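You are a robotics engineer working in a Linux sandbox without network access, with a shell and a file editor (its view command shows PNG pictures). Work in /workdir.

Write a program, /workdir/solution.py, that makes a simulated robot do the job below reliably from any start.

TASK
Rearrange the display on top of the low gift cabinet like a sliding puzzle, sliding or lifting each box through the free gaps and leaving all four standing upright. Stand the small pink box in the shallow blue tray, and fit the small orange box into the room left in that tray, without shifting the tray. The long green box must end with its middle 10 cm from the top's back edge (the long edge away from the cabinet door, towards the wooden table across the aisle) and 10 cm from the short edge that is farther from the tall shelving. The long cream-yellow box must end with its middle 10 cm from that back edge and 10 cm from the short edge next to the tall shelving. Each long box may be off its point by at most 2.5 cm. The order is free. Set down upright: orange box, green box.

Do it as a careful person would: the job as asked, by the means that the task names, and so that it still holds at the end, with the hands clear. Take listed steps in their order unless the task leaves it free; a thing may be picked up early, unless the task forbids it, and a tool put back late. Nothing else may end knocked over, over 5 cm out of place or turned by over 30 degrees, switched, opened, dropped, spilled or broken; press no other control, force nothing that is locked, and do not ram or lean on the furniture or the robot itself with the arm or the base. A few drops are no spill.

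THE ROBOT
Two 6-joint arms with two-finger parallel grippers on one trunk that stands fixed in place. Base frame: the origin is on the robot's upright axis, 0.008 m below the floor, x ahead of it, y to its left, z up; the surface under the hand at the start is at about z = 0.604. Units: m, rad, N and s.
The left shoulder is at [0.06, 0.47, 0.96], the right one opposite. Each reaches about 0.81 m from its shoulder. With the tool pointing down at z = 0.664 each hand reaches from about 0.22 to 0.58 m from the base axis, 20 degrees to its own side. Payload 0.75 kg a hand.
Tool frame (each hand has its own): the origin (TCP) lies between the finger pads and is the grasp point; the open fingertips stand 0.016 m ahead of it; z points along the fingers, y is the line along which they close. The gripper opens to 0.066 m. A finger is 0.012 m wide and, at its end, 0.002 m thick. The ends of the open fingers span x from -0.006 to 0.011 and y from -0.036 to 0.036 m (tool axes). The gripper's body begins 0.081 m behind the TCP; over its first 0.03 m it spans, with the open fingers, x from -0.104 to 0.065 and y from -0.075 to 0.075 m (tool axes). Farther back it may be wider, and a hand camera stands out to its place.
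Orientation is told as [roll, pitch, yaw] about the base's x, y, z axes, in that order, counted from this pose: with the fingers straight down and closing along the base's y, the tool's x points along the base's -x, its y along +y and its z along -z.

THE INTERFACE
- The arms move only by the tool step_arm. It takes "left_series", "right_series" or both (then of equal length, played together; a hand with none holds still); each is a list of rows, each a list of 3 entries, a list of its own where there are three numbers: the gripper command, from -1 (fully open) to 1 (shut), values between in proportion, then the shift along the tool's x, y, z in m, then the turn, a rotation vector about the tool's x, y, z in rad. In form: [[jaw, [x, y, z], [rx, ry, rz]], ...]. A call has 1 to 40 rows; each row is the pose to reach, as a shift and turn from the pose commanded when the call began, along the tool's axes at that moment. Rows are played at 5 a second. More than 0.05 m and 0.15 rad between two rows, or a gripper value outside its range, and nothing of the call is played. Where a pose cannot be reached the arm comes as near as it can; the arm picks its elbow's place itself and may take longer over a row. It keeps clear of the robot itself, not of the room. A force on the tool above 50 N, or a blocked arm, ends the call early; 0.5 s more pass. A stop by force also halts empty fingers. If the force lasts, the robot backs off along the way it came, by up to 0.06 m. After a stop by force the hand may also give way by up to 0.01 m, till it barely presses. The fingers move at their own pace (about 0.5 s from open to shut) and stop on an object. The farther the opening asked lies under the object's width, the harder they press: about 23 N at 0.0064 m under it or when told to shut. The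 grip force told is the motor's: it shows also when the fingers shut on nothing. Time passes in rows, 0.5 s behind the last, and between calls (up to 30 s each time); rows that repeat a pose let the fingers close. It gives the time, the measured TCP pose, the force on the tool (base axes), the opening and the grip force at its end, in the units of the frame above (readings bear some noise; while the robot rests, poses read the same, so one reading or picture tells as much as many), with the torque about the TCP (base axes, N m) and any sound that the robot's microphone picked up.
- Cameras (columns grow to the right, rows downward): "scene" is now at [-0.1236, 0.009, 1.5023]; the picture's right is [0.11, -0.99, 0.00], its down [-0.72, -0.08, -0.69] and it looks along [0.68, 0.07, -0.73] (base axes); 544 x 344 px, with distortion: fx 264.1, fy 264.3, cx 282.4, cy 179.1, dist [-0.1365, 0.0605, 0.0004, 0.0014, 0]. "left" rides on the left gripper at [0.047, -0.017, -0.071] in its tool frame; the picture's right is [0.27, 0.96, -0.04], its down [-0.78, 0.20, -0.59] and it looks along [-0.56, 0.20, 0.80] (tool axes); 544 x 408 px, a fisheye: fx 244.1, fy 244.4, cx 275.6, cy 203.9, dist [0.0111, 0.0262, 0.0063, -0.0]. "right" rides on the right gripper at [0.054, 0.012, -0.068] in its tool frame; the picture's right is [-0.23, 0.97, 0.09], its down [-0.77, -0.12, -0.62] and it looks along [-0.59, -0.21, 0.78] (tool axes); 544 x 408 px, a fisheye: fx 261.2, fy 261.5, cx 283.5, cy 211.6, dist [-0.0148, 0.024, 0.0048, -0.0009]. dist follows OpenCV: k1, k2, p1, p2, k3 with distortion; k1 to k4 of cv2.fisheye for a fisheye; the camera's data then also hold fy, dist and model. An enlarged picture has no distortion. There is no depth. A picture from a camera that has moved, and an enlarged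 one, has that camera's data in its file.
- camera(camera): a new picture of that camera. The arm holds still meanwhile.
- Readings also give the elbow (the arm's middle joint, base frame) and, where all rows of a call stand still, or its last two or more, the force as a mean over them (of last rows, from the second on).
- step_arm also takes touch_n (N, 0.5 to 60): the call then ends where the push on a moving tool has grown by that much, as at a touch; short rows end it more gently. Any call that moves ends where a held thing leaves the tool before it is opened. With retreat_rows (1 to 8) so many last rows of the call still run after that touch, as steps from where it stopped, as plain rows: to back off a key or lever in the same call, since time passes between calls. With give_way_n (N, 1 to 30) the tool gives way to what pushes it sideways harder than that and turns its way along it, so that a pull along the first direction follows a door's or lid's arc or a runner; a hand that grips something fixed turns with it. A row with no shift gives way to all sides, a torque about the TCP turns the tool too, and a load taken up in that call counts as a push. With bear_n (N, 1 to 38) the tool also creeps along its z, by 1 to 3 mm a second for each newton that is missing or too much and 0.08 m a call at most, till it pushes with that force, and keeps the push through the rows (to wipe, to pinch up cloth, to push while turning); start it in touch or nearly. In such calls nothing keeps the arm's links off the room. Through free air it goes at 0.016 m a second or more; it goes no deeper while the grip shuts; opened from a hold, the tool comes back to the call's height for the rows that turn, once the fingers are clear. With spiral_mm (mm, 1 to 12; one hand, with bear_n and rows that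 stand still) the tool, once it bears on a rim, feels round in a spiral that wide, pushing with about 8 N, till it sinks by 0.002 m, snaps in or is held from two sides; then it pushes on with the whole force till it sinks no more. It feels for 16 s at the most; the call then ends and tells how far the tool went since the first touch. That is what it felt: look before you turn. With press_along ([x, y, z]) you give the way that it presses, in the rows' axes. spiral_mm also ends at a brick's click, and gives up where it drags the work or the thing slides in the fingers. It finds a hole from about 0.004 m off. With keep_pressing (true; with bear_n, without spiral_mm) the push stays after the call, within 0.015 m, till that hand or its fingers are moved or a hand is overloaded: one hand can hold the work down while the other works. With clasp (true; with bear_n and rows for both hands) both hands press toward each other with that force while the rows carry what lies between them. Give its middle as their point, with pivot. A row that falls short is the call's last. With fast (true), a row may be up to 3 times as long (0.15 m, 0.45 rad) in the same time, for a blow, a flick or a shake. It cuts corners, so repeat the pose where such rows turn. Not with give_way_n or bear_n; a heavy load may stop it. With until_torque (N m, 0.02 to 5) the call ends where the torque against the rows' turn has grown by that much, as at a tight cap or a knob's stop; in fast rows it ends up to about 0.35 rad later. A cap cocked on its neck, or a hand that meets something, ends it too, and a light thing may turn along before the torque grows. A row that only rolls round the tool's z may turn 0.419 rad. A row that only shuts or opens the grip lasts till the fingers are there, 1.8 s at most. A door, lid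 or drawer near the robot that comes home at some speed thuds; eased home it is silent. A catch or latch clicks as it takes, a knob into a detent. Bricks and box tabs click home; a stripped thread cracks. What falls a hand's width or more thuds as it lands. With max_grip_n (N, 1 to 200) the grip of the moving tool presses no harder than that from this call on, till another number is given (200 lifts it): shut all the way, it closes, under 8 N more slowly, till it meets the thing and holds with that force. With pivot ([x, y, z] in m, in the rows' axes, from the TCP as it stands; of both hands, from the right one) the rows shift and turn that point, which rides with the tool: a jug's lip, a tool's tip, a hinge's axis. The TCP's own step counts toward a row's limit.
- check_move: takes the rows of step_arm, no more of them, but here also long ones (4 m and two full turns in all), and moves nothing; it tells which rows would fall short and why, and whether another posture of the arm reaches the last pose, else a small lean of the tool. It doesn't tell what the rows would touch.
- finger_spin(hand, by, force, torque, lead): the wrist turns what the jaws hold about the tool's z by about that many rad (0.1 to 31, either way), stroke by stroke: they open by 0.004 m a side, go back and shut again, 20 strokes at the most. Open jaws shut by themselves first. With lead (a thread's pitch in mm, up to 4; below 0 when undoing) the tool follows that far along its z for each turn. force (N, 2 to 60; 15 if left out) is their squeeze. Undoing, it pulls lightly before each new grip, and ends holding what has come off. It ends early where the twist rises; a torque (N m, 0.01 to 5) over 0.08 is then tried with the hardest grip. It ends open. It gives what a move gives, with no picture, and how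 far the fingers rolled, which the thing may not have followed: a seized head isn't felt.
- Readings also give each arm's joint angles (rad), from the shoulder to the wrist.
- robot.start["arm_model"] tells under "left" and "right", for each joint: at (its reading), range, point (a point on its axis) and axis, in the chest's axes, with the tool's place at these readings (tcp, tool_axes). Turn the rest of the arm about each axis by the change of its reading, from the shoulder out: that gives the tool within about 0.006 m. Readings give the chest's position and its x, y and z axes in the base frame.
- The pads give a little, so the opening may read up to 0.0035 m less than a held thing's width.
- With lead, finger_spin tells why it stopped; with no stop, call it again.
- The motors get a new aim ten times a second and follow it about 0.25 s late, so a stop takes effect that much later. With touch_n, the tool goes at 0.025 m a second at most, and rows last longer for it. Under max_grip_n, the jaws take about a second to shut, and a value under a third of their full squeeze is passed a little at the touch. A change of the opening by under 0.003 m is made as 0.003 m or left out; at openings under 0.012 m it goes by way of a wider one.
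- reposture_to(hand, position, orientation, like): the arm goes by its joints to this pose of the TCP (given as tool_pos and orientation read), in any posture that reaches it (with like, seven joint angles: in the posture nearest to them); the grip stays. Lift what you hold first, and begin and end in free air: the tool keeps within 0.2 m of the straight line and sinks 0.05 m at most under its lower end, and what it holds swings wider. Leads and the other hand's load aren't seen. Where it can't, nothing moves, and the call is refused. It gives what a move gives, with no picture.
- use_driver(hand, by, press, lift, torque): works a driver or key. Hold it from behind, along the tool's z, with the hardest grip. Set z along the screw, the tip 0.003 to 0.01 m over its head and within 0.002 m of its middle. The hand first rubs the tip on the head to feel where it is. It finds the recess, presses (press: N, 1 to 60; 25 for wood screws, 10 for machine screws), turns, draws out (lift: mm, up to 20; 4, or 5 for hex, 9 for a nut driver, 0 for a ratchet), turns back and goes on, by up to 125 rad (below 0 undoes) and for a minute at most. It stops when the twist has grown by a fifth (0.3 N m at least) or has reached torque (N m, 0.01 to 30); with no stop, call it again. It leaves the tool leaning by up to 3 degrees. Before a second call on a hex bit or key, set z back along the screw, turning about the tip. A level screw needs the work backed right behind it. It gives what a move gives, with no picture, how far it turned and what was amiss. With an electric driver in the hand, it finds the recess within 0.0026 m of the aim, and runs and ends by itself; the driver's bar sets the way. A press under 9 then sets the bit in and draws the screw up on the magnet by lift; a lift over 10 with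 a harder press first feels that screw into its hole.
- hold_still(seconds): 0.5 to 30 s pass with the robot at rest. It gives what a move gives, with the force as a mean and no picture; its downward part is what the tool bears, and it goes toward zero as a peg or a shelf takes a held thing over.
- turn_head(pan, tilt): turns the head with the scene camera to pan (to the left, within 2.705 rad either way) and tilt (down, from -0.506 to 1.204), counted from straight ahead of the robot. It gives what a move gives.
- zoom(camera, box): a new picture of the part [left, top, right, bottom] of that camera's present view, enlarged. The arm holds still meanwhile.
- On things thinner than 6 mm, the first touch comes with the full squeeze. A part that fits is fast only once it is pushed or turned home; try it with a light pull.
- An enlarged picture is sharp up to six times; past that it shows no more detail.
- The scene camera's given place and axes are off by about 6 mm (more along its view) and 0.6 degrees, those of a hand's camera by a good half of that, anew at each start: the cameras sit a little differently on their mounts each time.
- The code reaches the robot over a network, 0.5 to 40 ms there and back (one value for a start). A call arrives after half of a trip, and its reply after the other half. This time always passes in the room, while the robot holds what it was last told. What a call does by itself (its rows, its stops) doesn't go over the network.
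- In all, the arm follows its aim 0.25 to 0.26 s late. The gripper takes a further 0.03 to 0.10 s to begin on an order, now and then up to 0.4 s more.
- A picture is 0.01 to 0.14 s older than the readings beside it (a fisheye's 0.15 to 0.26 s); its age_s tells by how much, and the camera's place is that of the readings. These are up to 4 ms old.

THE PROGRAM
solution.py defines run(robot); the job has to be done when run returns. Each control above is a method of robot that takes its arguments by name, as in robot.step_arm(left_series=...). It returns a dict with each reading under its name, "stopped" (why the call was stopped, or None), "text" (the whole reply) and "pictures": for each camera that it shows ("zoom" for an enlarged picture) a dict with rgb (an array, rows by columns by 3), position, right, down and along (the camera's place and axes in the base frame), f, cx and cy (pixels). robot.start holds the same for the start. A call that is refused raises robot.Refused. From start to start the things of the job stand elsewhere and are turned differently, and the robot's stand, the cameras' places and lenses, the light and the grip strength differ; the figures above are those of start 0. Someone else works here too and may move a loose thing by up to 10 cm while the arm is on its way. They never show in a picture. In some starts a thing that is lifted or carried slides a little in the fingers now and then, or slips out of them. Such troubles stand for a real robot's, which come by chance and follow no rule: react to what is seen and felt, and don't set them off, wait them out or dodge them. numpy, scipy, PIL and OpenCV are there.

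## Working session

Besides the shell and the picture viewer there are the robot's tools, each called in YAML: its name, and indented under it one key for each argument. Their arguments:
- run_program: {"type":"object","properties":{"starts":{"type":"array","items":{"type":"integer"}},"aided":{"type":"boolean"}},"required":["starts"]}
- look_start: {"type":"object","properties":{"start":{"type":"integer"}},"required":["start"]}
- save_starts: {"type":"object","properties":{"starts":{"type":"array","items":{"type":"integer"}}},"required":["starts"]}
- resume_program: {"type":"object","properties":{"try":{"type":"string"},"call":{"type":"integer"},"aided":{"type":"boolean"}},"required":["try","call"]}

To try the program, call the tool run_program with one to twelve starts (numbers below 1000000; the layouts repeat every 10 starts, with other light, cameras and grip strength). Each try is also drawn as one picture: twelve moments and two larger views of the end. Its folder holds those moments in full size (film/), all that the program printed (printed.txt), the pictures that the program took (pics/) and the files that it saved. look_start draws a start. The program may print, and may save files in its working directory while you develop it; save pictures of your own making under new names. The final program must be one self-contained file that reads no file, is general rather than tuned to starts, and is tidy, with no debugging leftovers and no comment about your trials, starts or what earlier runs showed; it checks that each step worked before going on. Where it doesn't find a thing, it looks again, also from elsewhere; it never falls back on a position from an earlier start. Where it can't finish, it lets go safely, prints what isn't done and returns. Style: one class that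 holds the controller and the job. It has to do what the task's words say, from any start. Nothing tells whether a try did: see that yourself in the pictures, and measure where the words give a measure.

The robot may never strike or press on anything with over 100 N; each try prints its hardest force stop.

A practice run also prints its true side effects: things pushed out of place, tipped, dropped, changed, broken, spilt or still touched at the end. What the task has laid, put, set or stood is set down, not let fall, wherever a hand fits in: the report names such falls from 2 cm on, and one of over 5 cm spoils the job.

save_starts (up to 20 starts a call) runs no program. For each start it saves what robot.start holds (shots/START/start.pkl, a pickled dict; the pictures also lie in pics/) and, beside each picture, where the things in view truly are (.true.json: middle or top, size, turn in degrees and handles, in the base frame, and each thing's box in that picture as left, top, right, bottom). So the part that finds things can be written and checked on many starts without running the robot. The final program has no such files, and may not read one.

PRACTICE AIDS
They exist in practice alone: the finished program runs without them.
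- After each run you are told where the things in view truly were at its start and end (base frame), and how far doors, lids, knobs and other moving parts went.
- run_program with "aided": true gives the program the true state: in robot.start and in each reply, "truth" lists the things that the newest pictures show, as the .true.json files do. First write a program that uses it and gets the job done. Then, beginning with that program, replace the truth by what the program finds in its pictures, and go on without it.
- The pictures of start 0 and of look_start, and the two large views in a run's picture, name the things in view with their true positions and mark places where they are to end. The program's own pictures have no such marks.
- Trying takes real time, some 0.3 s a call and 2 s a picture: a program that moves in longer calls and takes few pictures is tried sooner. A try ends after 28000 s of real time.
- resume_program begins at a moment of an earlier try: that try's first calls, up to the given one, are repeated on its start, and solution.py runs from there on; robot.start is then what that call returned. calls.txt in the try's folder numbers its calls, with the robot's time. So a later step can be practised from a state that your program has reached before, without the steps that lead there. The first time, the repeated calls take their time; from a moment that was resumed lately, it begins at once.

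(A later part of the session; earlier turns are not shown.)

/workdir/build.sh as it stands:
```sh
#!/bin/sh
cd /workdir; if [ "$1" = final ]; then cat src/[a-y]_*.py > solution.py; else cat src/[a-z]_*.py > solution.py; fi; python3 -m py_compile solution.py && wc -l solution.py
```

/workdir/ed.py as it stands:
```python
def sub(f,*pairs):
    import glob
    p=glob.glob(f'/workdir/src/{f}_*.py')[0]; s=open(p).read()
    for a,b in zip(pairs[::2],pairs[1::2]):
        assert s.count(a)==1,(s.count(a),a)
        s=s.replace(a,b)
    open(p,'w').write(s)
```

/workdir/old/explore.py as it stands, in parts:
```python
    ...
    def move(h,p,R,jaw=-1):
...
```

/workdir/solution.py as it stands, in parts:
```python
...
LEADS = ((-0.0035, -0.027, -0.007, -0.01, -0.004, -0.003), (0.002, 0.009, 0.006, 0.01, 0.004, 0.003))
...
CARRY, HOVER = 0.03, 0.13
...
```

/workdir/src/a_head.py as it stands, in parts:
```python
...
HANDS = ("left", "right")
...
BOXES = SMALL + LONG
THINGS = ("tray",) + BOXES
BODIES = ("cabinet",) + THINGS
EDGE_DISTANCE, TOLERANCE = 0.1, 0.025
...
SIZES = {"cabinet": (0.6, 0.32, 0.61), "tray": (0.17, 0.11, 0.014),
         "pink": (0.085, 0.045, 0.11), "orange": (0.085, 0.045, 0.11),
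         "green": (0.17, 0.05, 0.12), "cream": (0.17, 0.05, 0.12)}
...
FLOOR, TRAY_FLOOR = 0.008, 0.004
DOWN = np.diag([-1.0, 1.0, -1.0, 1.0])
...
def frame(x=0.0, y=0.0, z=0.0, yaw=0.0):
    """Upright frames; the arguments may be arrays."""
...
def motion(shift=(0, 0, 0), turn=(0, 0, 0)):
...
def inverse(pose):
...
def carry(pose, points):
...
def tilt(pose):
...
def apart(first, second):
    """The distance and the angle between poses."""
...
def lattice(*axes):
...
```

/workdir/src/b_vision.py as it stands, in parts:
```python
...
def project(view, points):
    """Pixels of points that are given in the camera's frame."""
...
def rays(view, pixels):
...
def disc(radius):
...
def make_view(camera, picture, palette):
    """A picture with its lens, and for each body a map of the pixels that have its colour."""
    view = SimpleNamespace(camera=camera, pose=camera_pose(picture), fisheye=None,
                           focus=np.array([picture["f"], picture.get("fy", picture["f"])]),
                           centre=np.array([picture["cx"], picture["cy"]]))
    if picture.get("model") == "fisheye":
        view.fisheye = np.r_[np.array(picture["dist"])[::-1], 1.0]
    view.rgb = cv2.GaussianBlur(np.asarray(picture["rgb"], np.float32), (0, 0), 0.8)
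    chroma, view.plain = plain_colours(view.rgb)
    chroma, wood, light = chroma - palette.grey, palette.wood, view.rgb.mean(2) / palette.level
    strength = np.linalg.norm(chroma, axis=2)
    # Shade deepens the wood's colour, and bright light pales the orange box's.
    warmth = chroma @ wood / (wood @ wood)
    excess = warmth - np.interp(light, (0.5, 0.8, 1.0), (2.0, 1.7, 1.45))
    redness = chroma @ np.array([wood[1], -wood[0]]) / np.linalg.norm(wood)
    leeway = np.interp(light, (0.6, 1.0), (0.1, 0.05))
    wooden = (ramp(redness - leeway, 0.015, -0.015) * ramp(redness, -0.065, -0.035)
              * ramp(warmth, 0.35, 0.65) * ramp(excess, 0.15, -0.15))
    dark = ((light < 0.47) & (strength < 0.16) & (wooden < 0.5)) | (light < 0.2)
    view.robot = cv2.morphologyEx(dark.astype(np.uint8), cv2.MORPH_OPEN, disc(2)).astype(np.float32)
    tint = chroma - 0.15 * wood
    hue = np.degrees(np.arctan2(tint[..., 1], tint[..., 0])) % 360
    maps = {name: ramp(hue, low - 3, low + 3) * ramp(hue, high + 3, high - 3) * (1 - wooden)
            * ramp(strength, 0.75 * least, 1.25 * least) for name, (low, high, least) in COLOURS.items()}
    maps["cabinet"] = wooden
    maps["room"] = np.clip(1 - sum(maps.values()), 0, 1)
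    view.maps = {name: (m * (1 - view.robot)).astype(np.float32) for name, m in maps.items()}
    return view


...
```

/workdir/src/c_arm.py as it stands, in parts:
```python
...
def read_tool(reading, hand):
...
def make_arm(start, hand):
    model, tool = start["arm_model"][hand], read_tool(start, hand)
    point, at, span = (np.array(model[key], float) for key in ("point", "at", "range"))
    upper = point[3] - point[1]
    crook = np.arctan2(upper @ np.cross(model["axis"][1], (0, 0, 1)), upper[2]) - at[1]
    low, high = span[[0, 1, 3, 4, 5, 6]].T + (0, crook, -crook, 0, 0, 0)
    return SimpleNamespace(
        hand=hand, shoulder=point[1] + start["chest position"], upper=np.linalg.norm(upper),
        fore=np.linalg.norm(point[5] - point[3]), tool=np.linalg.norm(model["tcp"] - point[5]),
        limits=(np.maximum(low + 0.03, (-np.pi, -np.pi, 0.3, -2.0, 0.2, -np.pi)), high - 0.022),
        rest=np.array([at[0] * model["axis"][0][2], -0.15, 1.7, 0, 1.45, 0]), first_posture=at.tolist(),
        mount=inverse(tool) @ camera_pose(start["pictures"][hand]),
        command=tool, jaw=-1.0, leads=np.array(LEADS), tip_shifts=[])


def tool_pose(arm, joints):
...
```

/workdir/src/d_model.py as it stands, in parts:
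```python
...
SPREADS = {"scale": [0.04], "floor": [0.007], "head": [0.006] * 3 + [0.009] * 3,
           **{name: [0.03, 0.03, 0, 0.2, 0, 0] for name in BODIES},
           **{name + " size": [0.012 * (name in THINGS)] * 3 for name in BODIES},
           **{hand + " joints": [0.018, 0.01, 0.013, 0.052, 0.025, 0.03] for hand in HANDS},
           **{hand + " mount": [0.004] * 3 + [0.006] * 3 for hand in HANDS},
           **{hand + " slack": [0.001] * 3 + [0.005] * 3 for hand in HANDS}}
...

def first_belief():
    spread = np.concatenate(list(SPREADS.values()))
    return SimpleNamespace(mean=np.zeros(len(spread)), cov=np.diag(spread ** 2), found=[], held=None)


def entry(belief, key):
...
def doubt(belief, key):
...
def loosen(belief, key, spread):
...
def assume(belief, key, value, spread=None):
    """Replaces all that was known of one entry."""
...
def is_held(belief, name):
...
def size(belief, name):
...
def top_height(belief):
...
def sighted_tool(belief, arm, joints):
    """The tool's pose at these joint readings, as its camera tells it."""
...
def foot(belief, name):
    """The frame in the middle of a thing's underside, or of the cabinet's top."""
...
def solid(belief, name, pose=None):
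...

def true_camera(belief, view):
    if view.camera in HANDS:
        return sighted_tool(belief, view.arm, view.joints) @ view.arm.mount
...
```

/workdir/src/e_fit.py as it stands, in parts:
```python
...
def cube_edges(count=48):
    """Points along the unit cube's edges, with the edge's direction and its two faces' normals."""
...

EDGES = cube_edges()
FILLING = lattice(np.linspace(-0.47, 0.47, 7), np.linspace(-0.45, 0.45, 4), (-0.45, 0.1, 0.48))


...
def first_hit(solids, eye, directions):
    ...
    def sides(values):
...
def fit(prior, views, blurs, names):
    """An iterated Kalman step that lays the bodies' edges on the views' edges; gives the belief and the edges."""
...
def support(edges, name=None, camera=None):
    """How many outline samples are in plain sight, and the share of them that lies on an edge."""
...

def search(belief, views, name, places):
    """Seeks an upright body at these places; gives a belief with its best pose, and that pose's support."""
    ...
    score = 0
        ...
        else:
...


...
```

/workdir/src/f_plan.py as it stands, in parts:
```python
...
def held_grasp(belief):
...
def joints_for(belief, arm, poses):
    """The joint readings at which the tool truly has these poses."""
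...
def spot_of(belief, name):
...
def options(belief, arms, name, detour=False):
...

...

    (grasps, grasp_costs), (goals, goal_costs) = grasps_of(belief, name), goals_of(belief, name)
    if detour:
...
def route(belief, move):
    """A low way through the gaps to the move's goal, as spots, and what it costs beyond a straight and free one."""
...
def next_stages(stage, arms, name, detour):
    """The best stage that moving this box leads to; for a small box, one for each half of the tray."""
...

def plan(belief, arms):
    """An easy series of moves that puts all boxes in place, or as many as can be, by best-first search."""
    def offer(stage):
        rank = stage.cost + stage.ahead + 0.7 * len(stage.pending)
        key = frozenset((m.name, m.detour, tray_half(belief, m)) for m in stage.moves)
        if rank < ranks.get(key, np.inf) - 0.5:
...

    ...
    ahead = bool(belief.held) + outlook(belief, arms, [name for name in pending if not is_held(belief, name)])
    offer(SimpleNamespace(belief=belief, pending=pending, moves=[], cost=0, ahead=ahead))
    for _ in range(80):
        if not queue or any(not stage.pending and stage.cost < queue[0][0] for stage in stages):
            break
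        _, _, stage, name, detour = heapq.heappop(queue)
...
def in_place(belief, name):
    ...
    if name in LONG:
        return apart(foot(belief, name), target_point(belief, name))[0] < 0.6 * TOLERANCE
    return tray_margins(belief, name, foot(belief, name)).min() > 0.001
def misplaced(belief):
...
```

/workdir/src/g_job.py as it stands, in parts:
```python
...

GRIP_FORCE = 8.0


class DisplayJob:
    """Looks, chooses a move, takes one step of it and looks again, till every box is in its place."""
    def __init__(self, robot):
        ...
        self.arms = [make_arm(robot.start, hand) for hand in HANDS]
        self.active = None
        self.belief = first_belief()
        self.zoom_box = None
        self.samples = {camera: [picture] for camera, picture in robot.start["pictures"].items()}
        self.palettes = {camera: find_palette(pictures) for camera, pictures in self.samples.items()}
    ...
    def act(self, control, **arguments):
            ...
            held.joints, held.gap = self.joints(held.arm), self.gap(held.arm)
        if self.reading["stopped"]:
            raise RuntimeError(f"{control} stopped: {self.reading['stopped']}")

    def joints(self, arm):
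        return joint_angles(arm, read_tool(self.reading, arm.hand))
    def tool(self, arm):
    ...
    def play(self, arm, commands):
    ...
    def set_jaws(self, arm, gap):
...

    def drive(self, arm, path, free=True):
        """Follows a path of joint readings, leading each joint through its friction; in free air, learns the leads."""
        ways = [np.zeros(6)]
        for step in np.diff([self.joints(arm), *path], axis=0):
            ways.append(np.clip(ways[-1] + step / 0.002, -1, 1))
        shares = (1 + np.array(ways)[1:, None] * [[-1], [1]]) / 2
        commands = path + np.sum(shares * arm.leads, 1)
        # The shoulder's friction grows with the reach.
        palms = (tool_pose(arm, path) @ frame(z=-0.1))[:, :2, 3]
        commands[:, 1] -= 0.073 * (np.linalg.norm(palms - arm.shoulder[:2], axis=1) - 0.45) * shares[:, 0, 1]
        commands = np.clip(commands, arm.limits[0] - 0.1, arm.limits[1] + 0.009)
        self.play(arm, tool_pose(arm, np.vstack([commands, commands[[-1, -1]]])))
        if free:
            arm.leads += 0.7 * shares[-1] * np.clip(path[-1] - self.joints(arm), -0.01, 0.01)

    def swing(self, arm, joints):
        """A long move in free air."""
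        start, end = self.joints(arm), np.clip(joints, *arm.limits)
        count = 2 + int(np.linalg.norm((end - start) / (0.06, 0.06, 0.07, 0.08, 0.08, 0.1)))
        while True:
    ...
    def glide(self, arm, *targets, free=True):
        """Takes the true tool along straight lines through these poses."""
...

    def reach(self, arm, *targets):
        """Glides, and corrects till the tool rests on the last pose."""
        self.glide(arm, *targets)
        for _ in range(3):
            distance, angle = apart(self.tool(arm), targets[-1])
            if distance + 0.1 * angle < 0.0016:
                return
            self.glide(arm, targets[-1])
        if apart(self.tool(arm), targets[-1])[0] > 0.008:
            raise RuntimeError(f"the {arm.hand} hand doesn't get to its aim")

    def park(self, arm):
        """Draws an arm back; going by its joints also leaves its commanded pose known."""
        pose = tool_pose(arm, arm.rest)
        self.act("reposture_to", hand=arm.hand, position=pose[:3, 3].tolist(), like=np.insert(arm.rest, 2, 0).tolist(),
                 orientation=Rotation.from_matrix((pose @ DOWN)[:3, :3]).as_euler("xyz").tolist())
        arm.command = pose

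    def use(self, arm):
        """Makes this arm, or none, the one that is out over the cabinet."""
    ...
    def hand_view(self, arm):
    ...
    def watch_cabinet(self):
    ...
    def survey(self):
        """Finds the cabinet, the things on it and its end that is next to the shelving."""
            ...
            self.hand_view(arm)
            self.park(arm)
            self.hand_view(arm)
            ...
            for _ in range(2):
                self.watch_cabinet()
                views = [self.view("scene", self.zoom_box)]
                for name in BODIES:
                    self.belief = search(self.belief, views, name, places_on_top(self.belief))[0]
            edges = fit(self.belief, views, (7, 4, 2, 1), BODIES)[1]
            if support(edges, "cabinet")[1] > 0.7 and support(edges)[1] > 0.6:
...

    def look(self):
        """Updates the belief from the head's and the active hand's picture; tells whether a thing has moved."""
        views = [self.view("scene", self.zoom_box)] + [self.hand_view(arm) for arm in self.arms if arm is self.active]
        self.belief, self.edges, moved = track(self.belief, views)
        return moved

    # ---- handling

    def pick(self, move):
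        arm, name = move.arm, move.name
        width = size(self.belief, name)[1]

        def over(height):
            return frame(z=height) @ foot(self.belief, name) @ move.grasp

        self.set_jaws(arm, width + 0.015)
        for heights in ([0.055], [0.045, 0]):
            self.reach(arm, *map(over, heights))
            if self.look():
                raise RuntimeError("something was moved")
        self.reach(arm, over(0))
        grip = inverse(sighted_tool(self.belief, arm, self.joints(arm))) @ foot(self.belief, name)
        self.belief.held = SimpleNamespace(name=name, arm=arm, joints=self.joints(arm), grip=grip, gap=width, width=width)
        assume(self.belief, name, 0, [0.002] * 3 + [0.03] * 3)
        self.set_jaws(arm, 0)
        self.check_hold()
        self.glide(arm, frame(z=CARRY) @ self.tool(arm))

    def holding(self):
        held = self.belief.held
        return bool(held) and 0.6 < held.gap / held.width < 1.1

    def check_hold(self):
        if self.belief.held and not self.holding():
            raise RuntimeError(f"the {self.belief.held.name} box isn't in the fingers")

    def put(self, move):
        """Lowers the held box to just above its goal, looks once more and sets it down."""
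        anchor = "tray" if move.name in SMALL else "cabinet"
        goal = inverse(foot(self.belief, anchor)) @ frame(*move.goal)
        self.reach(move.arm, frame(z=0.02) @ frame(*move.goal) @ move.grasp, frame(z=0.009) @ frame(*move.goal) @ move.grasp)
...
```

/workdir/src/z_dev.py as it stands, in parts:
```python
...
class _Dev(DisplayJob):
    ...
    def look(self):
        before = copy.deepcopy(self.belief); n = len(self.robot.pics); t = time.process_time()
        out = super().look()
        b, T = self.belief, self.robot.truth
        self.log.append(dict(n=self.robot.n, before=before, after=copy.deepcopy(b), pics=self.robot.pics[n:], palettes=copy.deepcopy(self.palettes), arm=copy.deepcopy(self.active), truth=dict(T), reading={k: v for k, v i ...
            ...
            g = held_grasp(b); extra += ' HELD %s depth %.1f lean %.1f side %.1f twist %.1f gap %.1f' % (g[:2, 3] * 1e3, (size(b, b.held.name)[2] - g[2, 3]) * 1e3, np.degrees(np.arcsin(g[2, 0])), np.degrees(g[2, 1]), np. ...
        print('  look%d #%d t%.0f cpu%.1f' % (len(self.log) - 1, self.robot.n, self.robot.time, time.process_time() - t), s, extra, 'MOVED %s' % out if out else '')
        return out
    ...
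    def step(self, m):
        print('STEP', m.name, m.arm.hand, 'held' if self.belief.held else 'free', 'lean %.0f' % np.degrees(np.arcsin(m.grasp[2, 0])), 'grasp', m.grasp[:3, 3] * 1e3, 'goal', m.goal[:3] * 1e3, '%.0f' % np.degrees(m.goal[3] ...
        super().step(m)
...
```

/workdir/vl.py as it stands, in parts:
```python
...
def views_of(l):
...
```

View /workdir/pics/a.png

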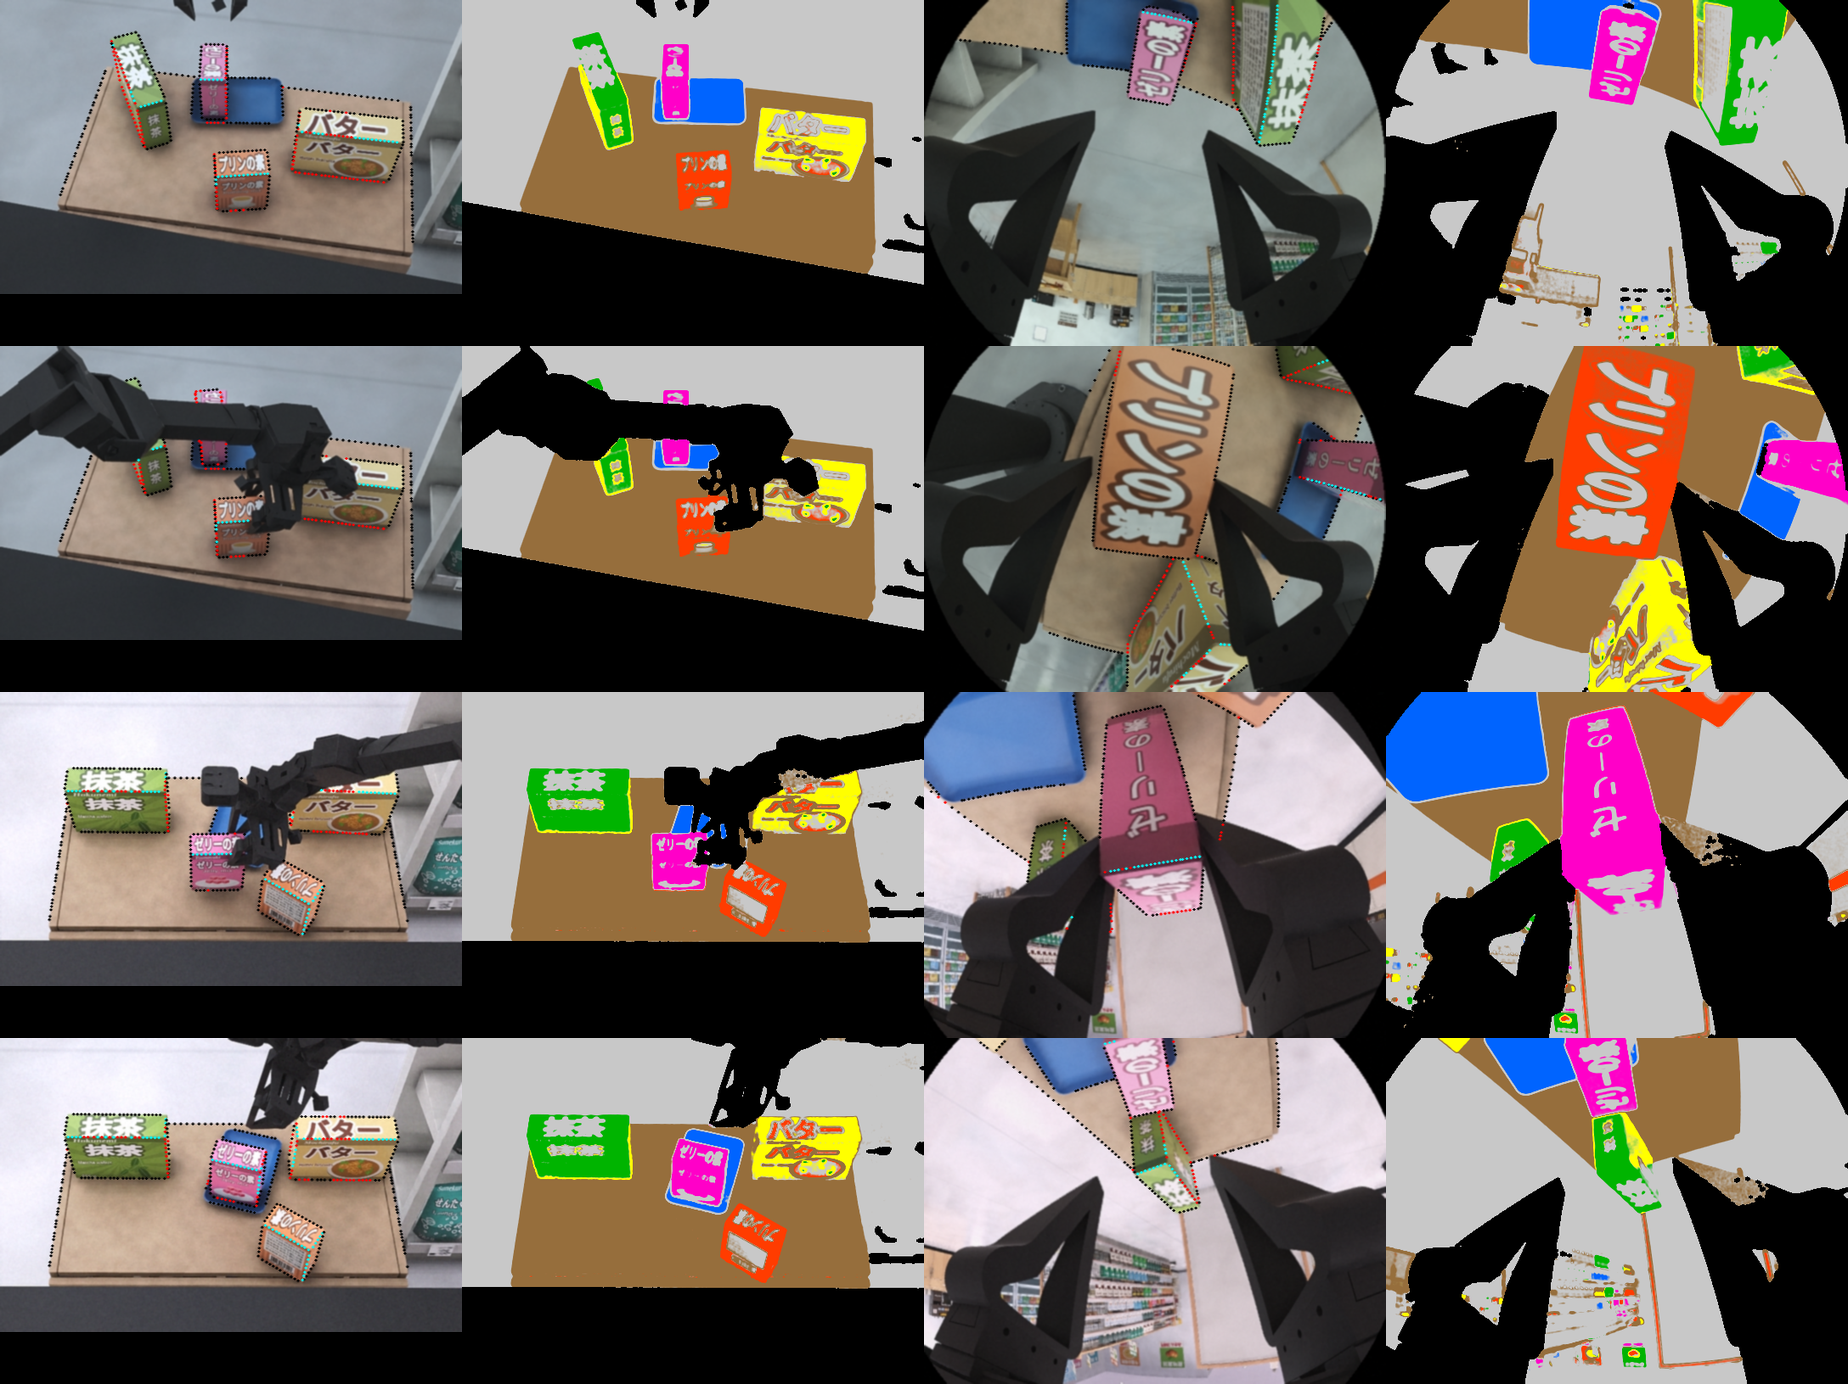

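```bash
cd /workdir && python3 - <<'E'
from ed import sub
s=open('src/e_fit.py').read()
a=s.index('def search(')
s=s[:a]+'''def likeness(view, name):
    """A map that is 1 where the picture shows this body, its print included, and -1 where it shows another."""
    if name not in view.likeness:
        own = cv2.medianBlur(sum(view.maps[n] for n in THINGS if name in (n, "cabinet")), 5)
        own = cv2.morphologyEx(own, cv2.MORPH_CLOSE, disc(9))
        own = np.maximum(own, ndimage.binary_fill_holes(own > 0.5) * view.maps["room"])
        if name == "cabinet":
            view.likeness[name] = 0.4 * own + (1 - own) * (view.maps["cabinet"] - view.maps["room"])
        else:
            view.likeness[name] = own - (1 - own) * (view.maps["cabinet"] + view.maps["room"] + view.maps["tray"])
    return view.likeness[name]


def cover(belief, views, name):
    """How many cells of the pictures should show a body, and the sum of its likeness over them."""
    solids, area, total = {n: solid(belief, n) for n in belief.found}, 0, 0
    for view in views:
        pixels = np.argwhere(view.robot[::5, ::5] == 0) * 5
        camera = true_camera(belief, view)
        shown = first_hit(solids, camera[:3, 3], rays(view, pixels[:, ::-1]) @ camera[:3, :3].T) == name
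        # A view from close by counts no more than one from afar.
        weight = min(1, 200 / (shown.sum() + 1))
        area, total = area + weight * shown.sum(), total + weight * likeness(view, name)[tuple(pixels[shown].T)].sum()
    return area, total


def search(belief, views, name, places, lying=False):
    """Seeks a body at these places; gives a belief with its best pose, and that pose's support."""
    yaws = np.radians(np.arange(0, 360 if name == "cabinet" else 180, 12))
    lift, roll = lying * size(belief, name)[1] / 2, lying * np.pi / 2
    solids = solid(belief, name, frame(*places.T, top_height(belief) + lift, yaws[:, None]) @ motion(turn=(roll, 0, 0)))
    score = 0
    for view in views:
        gain = np.pad(cv2.blur(likeness(view, name), (5, 5)), 1)
        pixels = project(view, carry(inverse(true_camera(belief, view)) @ solids, FILLING))
        pixels = np.clip(pixels + 1.5, 0, np.array(gain.shape[::-1]) - 1).astype(int)
        score = score + gain[pixels[..., 1], pixels[..., 0]].mean(-1)
    results = []
    for turn in np.argsort(-score.max(1))[:len(yaws) // 2]:
        guess = SimpleNamespace(mean=belief.mean.copy(), cov=0 * belief.cov, held=belief.held,
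                                found=[n for n in BODIES if n in (name, *belief.found)])
        place = places[score[turn].argmax()]
        assume(guess, name, (*place, lift + ground(belief, name, place), yaws[turn], roll, 0))
        loosen(guess, "scale", doubt(belief, "scale") * (name not in BOXES))
        guess, edges = fit(guess, views, (12, 7, 4, 2, 2), [name])
        results.append((guess, support(edges)))
    guess, backing = max(results, key=lambda result: merit(*result[1]))
    guess.cov = belief.cov.copy()
    assume(guess, name, entry(guess, name))
    return guess, backing


def search_askew(belief, views, name):
    """Fits a box that may lean, starting from tilts to all sides."""
    results = []
    for tilts in ((0, 0), (0.2, 0), (-0.2, 0), (0, 0.12), (0, -0.12)):
        guess = SimpleNamespace(mean=belief.mean.copy(), cov=0 * belief.cov, held=belief.held, found=belief.found)
        assume(guess, name, (*entry(belief, name)[:4], *tilts), (0.02, 0.02, 0.005, 0.2, 0.2, 0.2))
        guess, edges = fit(guess, views, (12, 7, 4, 2, 2), [name])
        results.append((guess, support(edges)))
    return max(results, key=lambda result: merit(*result[1]))


def places_on_top(belief):
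    return carry(solid(belief, "cabinet"), lattice(np.linspace(-0.5, 0.5, 55), np.linspace(-0.6, 0.6, 36), [0]))[:, :2]


def seek_anew(belief, views, name, backing):
    """A belief with another pose of this thing if one fits clearly better, by outline and by colour; else None."""
    area, old = cover(belief, views, name)
    if backing[1] > 0.75 or (backing[1] > 0.55 and old > 0.8 * area):
        return None
    guesses = [search(belief, views, name, places_on_top(belief))]
    if name in BOXES and guesses[0][1][1] < 0.75:
        odd = search_askew(guesses[0][0], views, name), search(belief, views, name, places_on_top(belief), lying=True)
        guesses += [(guess, (count, share - 0.15)) for guess, (count, share) in odd if tilt(foot(guess, name)) > 0.08]
    guess, new_backing = max(guesses, key=lambda result: merit(*result[1]))
    new_area, new = cover(guess, views, name)
    better = merit(*new_backing) > merit(*backing) + 8 and new > max(old + 0.08 * new_area + 5, 0.5 * new_area)
    return guess if better else None


def track(belief, views):
    """Updates a belief from new views; also gives the things that have moved and those that are missing."""
    prior = SimpleNamespace(**{**vars(belief), "mean": belief.mean.copy(), "cov": belief.cov.copy()})
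    standing, moved, missing = [name for name in THINGS if not is_held(belief, name)], [], []
    loosen(prior, "head", [0.0002] * 6)
    for hand in HANDS:
        assume(prior, hand + " slack", 0)
        loosen(prior, hand + " joints", [0.001] * 6)
    for name in THINGS:
        loosen(prior, name, RESTING_DRIFT if name in standing else HELD_DRIFT)
    belief, edges = fit(prior, views, BLURS, BODIES)
    for name in standing:
        guess = seek_anew(belief, views, name, support(edges, name))
        if guess:
            assume(prior, name, entry(guess, name), 0.3 * np.array(SPREADS[name]) + 2 * doubt(guess, name))
            moved.append(name)
    if moved:
        belief = fit(prior, views, BLURS, BODIES)[0]
    for name in standing:
        area, total = cover(belief, views, name)
        if total < 0.2 * area - 8 or doubt(belief, name)[3] > 0.1:
            missing.append(name)
    return belief, moved, missing
'''
open('src/e_fit.py','w').write(s)
sub('e','''def likeness(view''','''def merit(count, share):
    return count * (share - 0.4)


def likeness(view''','''EDGES = cube_edges()
''','''EDGES = cube_edges()
BLURS = (20, 12, 7, 4, 2, 1)
''','''0.3 * np.array(SPREADS[name]) + 2 * doubt(guess, name))''','''np.maximum(SPREADS[name], doubt(guess, name)))''')
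sub('b','fisheye=None,\n','fisheye=None, likeness={},\n')
sub('d','''

def first_belief''','''RESTING_DRIFT, HELD_DRIFT = (0.001, 0.001, 0, 0.015, 0, 0), (0.003, 0.0003, 0.005, 0.003, 0.003, 0.06)


def first_belief''','''def true_camera''','''def ground(belief, name, place):
    """How far over the cabinet's top a thing stands that has its middle at this place."""
    if name not in BOXES or "tray" not in belief.found:
        return 0
    return TRAY_FLOOR * (np.abs(inverse(solid(belief, "tray")) @ frame(*place))[:2, 3].max() < 0.5)


def true_camera''')
sub('c',', first_posture=at.tolist(),',',')
sub('f','''    (grasps, grasp_costs), (goals, goal_costs) = grasps_of''','''    if tilt(foot(belief, name)) > 1 and not is_held(belief, name):
        return []
    (grasps, grasp_costs), (goals, goal_costs) = grasps_of''','< 0.6 * TOLERANCE','< TOLERANCE / 2')

sub('g','''GRIP_FORCE = 8.0
''','''GRIP_FORCE = 8.0
MOST_STEPS, MOST_TROUBLES = 80, 12
''','''        self.active = None
        self.belief = first_belief()
''','''        self.active = None
        self.belief = first_belief()
        self.missing = list(THINGS)
''','''        if self.reading["stopped"]:
''','''        if self.reading["stopped"]:
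            if self.active:
                self.active.command = read_tool(self.reading, self.active.hand)
''')
s=open('src/g_job.py').read()
a=s.index('    def drive('); b=s.index('    def swing(')
s=s[:a]+'''    def drive(self, arm, path, free=True):
        """Follows a path of joint readings, leading the joints through their friction; in free air, learns the leads."""
        ways = [np.zeros(3)]
        for step in np.diff([self.joints(arm), *path], axis=0):
            ways.append(np.clip(ways[-1] + step[:3] / 0.003, -1, 1))
        shares = (1 + np.array(ways)[1:, None] * [[-1], [1]]) / 2
        reach = np.linalg.norm((tool_pose(arm, path) @ frame(z=-0.1))[:, :2, 3] - arm.shoulder[:2], axis=1)
        load = 1000 * np.prod(SIZES[self.belief.held.name]) if self.belief.held else 0
        commands = path.copy()
        commands[:, :3] += np.sum(shares * arm.leads, 1)
        commands[:, 1] -= shares[..., 1] @ SAG_BY_REACH * reach + shares[..., 1] @ SAG_BY_LOAD * load
        commands = np.minimum(commands, arm.limits[1])
        self.play(arm, tool_pose(arm, np.vstack([commands, commands[[-1, -1]]])))
        if free:
            aim, *nudged = tool_pose(arm, path[-1] + 1e-4 * np.eye(4, 6, -1))[:, :3, 3]
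            lag = 1e-4 * (aim - read_tool(self.reading, arm.hand)[:3, 3]) @ np.linalg.pinv(nudged - aim)
            arm.leads += 0.5 * shares[-1] * np.clip(lag, -0.01, 0.01)

'''+s[b:]
a=s.index('    def reach('); b=s.index('    def use(')
s=s[:a]+'''    def reach(self, arm, *targets):
        """Glides, and corrects till the tool rests on the last pose."""
        self.glide(arm, *targets)
        for allowed in (0.002, 0.0025, 0.003):
            if apart(self.tool(arm), targets[-1])[0] < allowed:
                return
            self.glide(arm, targets[-1])
        if apart(self.tool(arm), targets[-1])[0] > 0.007:
            raise RuntimeError(f"the {arm.hand} hand doesn't get to its aim")

    def reposture(self, arm, pose):
        """Goes by the joints, after which the arm's commanded pose is known again."""
        self.act("reposture_to", hand=arm.hand, position=pose[:3, 3].tolist(),
                 orientation=Rotation.from_matrix((pose @ DOWN)[:3, :3]).as_euler("xyz").tolist(),
                 like=self.reading[arm.hand + "_joint angles"])
        arm.command, arm.leads = pose, np.array(LEADS)

'''+s[b:]
a=s.index('    def look(')
s=s[:a]+'''    def look(self):
        """Updates the belief from the head's and the active hand's picture; tells whether all is as it was."""
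        views = [self.view("scene", self.zoom_box)] + [self.hand_view(arm) for arm in self.arms if arm is self.active]
        self.belief, moved, self.missing = track(self.belief, views)
        return not moved and not self.missing

    def look_around(self):
        """Seeks what is missing: with the arms out of the way, then with each hand's camera over the cabinet."""
        self.withdraw()
        self.watch_cabinet()
        self.look()
        for arm in self.arms:
            if self.missing:
                x, y, _ = foot(self.belief, "cabinet")[:3, 3] - arm.shoulder
                self.use(arm)
                self.swing(arm, np.array([np.arctan2(y, x), 0.3, 1.7, 0, 1.5, 0]))
                self.look()

    # ---- handling

    def check_scene(self):
        if not self.look():
            raise RuntimeError("something isn't where it was")

    def holding(self):
        held = self.belief.held
        return bool(held) and 0.6 < held.gap / held.width < 1.1

    def check_hold(self):
        if self.belief.held and not self.holding():
            raise RuntimeError(f"the {self.belief.held.name} box isn't in the fingers")

    def pick(self, move):
        """Comes down on a box in two stages, with a look after each, and lifts it."""
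        def over(height):
            return foot(self.belief, name) @ frame(z=height) @ move.grasp

        arm, name, width = move.arm, move.name, size(self.belief, move.name)[1]
        self.set_jaws(arm, width + 0.015)
        for heights in ([0.055], [0.045, 0]):
            self.reach(arm, *map(over, heights))
            self.check_scene()
        if apart(self.tool(arm), over(0))[0] > 0.0025:
            self.reach(arm, over(0))
        grip = inverse(sighted_tool(self.belief, arm, self.joints(arm))) @ foot(self.belief, name)
        self.belief.held = SimpleNamespace(name=name, arm=arm, joints=self.joints(arm), grip=grip, gap=width, width=width)
        assume(self.belief, name, 0, [0.002] * 3 + [0.03] * 3)
        self.set_jaws(arm, 0)
        self.check_hold()
        self.glide(arm, frame(z=CARRY) @ self.tool(arm))

    def put(self, move):
        """Lowers the held box to just above its goal, looks once more and sets it down."""
        goal = inverse(foot(self.belief, move.anchor)) @ frame(*move.goal)
        self.reach(move.arm, *frame(z=(0.02, 0.009)) @ frame(*move.goal) @ move.grasp)
        self.check_hold()
        self.check_scene()
        self.set_down(foot(self.belief, move.anchor) @ goal)

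    def set_down(self, place):
        """Lowers the held box till the hand no longer follows, lets go and rises."""
        arm = self.belief.held.arm
        pose = place @ held_grasp(self.belief)
        self.reach(arm, frame(z=0.005) @ pose)
        for depth in np.arange(0.002, 0.016, 0.003):
            self.glide(arm, frame(z=-depth) @ pose, free=False)
            if self.tool(arm)[2, 3] > pose[2, 3] - depth + 0.0015:
                break
        self.let_go()
        self.glide(arm, *frame(z=(0.02, HOVER)) @ self.tool(arm))

    def let_go(self):
        held = self.belief.held
        x, y, _, yaw = spot_of(self.belief, held.name)
        assume(self.belief, held.name, (x, y, ground(self.belief, held.name, (x, y)), yaw, 0, 0),
               (0.005, 0.005, 0.001, 0.05, 0, 0))
        loosen(self.belief, held.name + " size", (0, 0.04, 0))
        self.belief.held = None
        self.set_jaws(held.arm, held.width + 0.012)

    def step(self, move):
        """Takes the next step of a move: to the box, up with it, to its goal or down with it."""
        self.use(move.arm)
        if self.belief.held:
            aim = frame(*move.route[-1]) @ move.grasp
        else:
            aim = frame(z=HOVER) @ foot(self.belief, move.name) @ move.grasp
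        distance, angle = apart(self.tool(move.arm), aim)
        there = distance < 0.025 and angle < 0.2
        if self.belief.held and there:
            self.put(move)
        elif self.belief.held:
            self.glide(move.arm, *frame(*move.route.T) @ move.grasp)
        elif there:
            self.pick(move)
        else:
            self.swing(move.arm, joints_for(self.belief, move.arm, aim))
        self.check_hold()
        self.look()

    def recover(self):
        """After a trouble: opens a hand that has lost its box, rises into free air and looks afresh."""
        arm = self.active
        if self.belief.held and not self.holding():
            self.let_go()
        if arm:
            if self.belief.held:
                rise = top_height(self.belief) + CARRY - foot(self.belief, self.belief.held.name)[2, 3]
            else:
                rise = top_height(self.belief) + SIZES["pink"][2] + HOVER - self.tool(arm)[2, 3]
            self.glide(arm, frame(z=max(rise, 0)) @ self.tool(arm), free=False)
            self.reposture(arm, arm.command)
        self.look()

    def withdraw(self):
        """Sets down what is held where it is, and draws the arm back."""
        if self.belief.held:
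            x, y, _, yaw = spot_of(self.belief, self.belief.held.name)
            self.set_down(frame(x, y, top_height(self.belief) + ground(self.belief, self.belief.held.name, (x, y)), yaw))
        self.use(None)

    def advance(self):
        """Does the next thing; tells whether there may be more to do."""
        if self.missing and not self.belief.held:
            self.look_around()
            return not self.missing
        moves = plan(self.belief, self.arms, only_aside=bool(self.missing))
        if moves:
            self.step(moves[0])
        elif self.active:
            self.withdraw()
            self.look()
        else:
            return False
        return True

    def run(self):
        troubles, troubled = 0, False
        for _ in range(MOST_STEPS):
            try:
                if not self.surveyed:
                    self.survey()
                elif troubled:
                    self.recover()
                elif troubles >= MOST_TROUBLES or not self.advance():
                    break
                troubled = False
            except (RuntimeError, self.robot.Refused) as trouble:
                print("Trouble:", trouble)
                troubles, troubled = troubles + 1, True
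                if troubles > (MOST_TROUBLES if self.surveyed else 1):
                    break
        self.finish()

    def finish(self):
        try:
            self.withdraw()
        except (RuntimeError, self.robot.Refused) as trouble:
            print("The hand may not be clear:", trouble)
        for name in self.missing:
            print(f"Not found: the {name}{' box' * (name in BOXES)}.")
        for name in misplaced(self.belief) if self.surveyed else BOXES:
            print(f"Not done: the {name} box doesn't stand in its place.")


def run(robot):
    DisplayJob(robot).run()
'''
open('src/g_job.py','w').write(s)
sub('g','self.park(arm)','self.reposture(arm, tool_pose(arm, arm.rest))','''        self.watch_cabinet()
        self.look()

    def look(''','''        self.watch_cabinet()
        self.look()
        self.surveyed = True

    def look(''','self.missing = list(THINGS)','self.surveyed, self.missing = False, []')
sub('f','def plan(belief, arms):','def plan(belief, arms, only_aside=False):',
'''    """An easy series of moves that puts all boxes in place, or as many as can be, by best-first search."""''',
'''    """An easy series of moves that puts all boxes in place, or as many as can be, by best-first search.

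    With only_aside, it does no more than set the held box down on a free spot.
    """''',
'''    offer(SimpleNamespace(belief=belief, pending=pending, moves=[], cost=0, ahead=ahead))
''','''    offer(SimpleNamespace(belief=belief, pending=pending, moves=[], cost=0, ahead=ahead))
    if only_aside:
        return [stage.moves[0] for stage in next_stages(stages[0], arms, belief.held.name, True)]
''')
sub('z','''        out = super().look()
''','''        global track
        plain = track
        def spy(b, views):
            r = plain(b, views); self.edges = fit(r[0], views, (1,), BODIES)[1]; self.moved = r[1]; return r
        track = spy
        try: out = super().look()
        finally: track = plain
''',"'MOVED %s' % out if out else '')","'' if out else 'MOVED %s MISSING %s' % (self.moved, self.missing), self.errors())",
'''    def drive(self''','''    def errors(self):
        b, T, out = self.belief, self.robot.truth, ''
        if len(T) < 6: return out
        base = frame(*T['cabinet']['top'], np.radians(T['cabinet']['yaw']))
        d = {n: solid(b, n)[:3, 3] - T[n]['centre'] for n in THINGS}; m = np.median(list(d.values()), 0)
        for n in THINGS:
            if np.abs(d[n] - m).max() > 0.004 or T[n]['tilt'] > 2: out += ' ERR %s %s tilt %s' % (n, (d[n] - m) * 1e3, T[n]['tilt'])
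        return out

    def drive(self''',"print('STEP', m.name,","print('STEP', m.name, 'DETOUR' * m.detour,")
E
./build.sh && export OMP_NUM_THREADS=1 && cat > t9.py <<'E'
from vl import *
for r in sys.argv[1:]:
    L=load(r)
    for k,l in enumerate(L['looks']):
        vs=views_of(l); t=time.time(); b,mv,ms=track(l['before'],vs); t=time.time()-t
        print(r,k,'%.1f'%t,mv,ms,['%d %.2f'%(a,x/(a+1e-9)) for a,x in [cover(b,vs,n) for n in THINGS]])
E
python3 t9.py 012_start7
```

```text
1333 solution.py
012_start7 0 0.8 [] [] ['199 0.78', '181 0.80', '176 0.77', '199 0.90', '199 0.58']
012_start7 1 1.6 [] [] ['394 0.78', '294 0.83', '268 0.47', '399 0.69', '285 0.52']
012_start7 2 2.8 [] [] ['395 0.81', '355 0.88', '278 0.28', '399 0.43', '296 0.59']
012_start7 3 2.6 [] [] ['320 0.78', '376 0.82', '280 0.36', '399 0.23', '283 0.64']
012_start7 4 1.6 [] [] ['258 0.79', '236 0.82', '247 0.37', '399 0.25', '267 0.61']
012_start7 5 1.7 [] [] ['340 0.79', '281 0.80', '243 0.64', '398 0.13', '239 0.73']
012_start7 6 1.6 [] [] ['398 0.84', '198 0.73', '315 0.37', '340 0.10', '283 0.46']
012_start7 7 1.6 [] [] ['398 0.81', '254 0.82', '334 0.23', '327 0.08', '272 0.45']
012_start7 8 2.8 [] [] ['398 0.80', '343 0.68', '309 0.41', '398 0.47', '238 0.38']
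012_start7 9 4.0 [] [] ['344 0.77', '352 0.72', '375 0.74', '254 0.23', '199 0.54']
012_start7 10 2.8 [] ['green'] ['398 0.79', '378 0.86', '177 0.83', '245 0.07', '199 0.55']
012_start7 11 2.8 [] [] ['398 0.72', '351 0.81', '176 0.81', '220 0.24', '199 0.57']
012_start7 12 4.0 [] ['green'] ['393 0.67', '315 0.68', '176 0.80', '211 0.12', '199 0.57']
012_start7 13 2.8 [] ['green'] ['392 0.72', '319 0.84', '175 0.82', '193 -0.36', '199 0.57']
012_start7 14 2.7 [] ['green'] ['396 0.80', '290 0.94', '175 0.79', '398 0.02', '199 0.58']
012_start7 15 2.9 [] ['green'] ['394 0.77', '277 0.97', '175 0.79', '398 -0.02', '199 0.59']
012_start7 16 2.7 [] [] ['379 0.74', '309 0.93', '175 0.82', '398 0.18', '199 0.57']
012_start7 17 3.5 [] [] ['230 0.45', '268 0.84', '363 0.83', '389 0.25', '398 0.52']
012_start7 18 2.8 [] [] ['260 0.42', '269 0.81', '364 0.79', '325 0.34', '399 0.52']
012_start7 19 3.5 [] [] ['265 0.27', '251 0.77', '352 0.76', '211 0.49', '398 0.45']
```

```bash
cd /workdir && python3 vl.py 012_start7 7 13 15 -m
```

```text
(no output)
```

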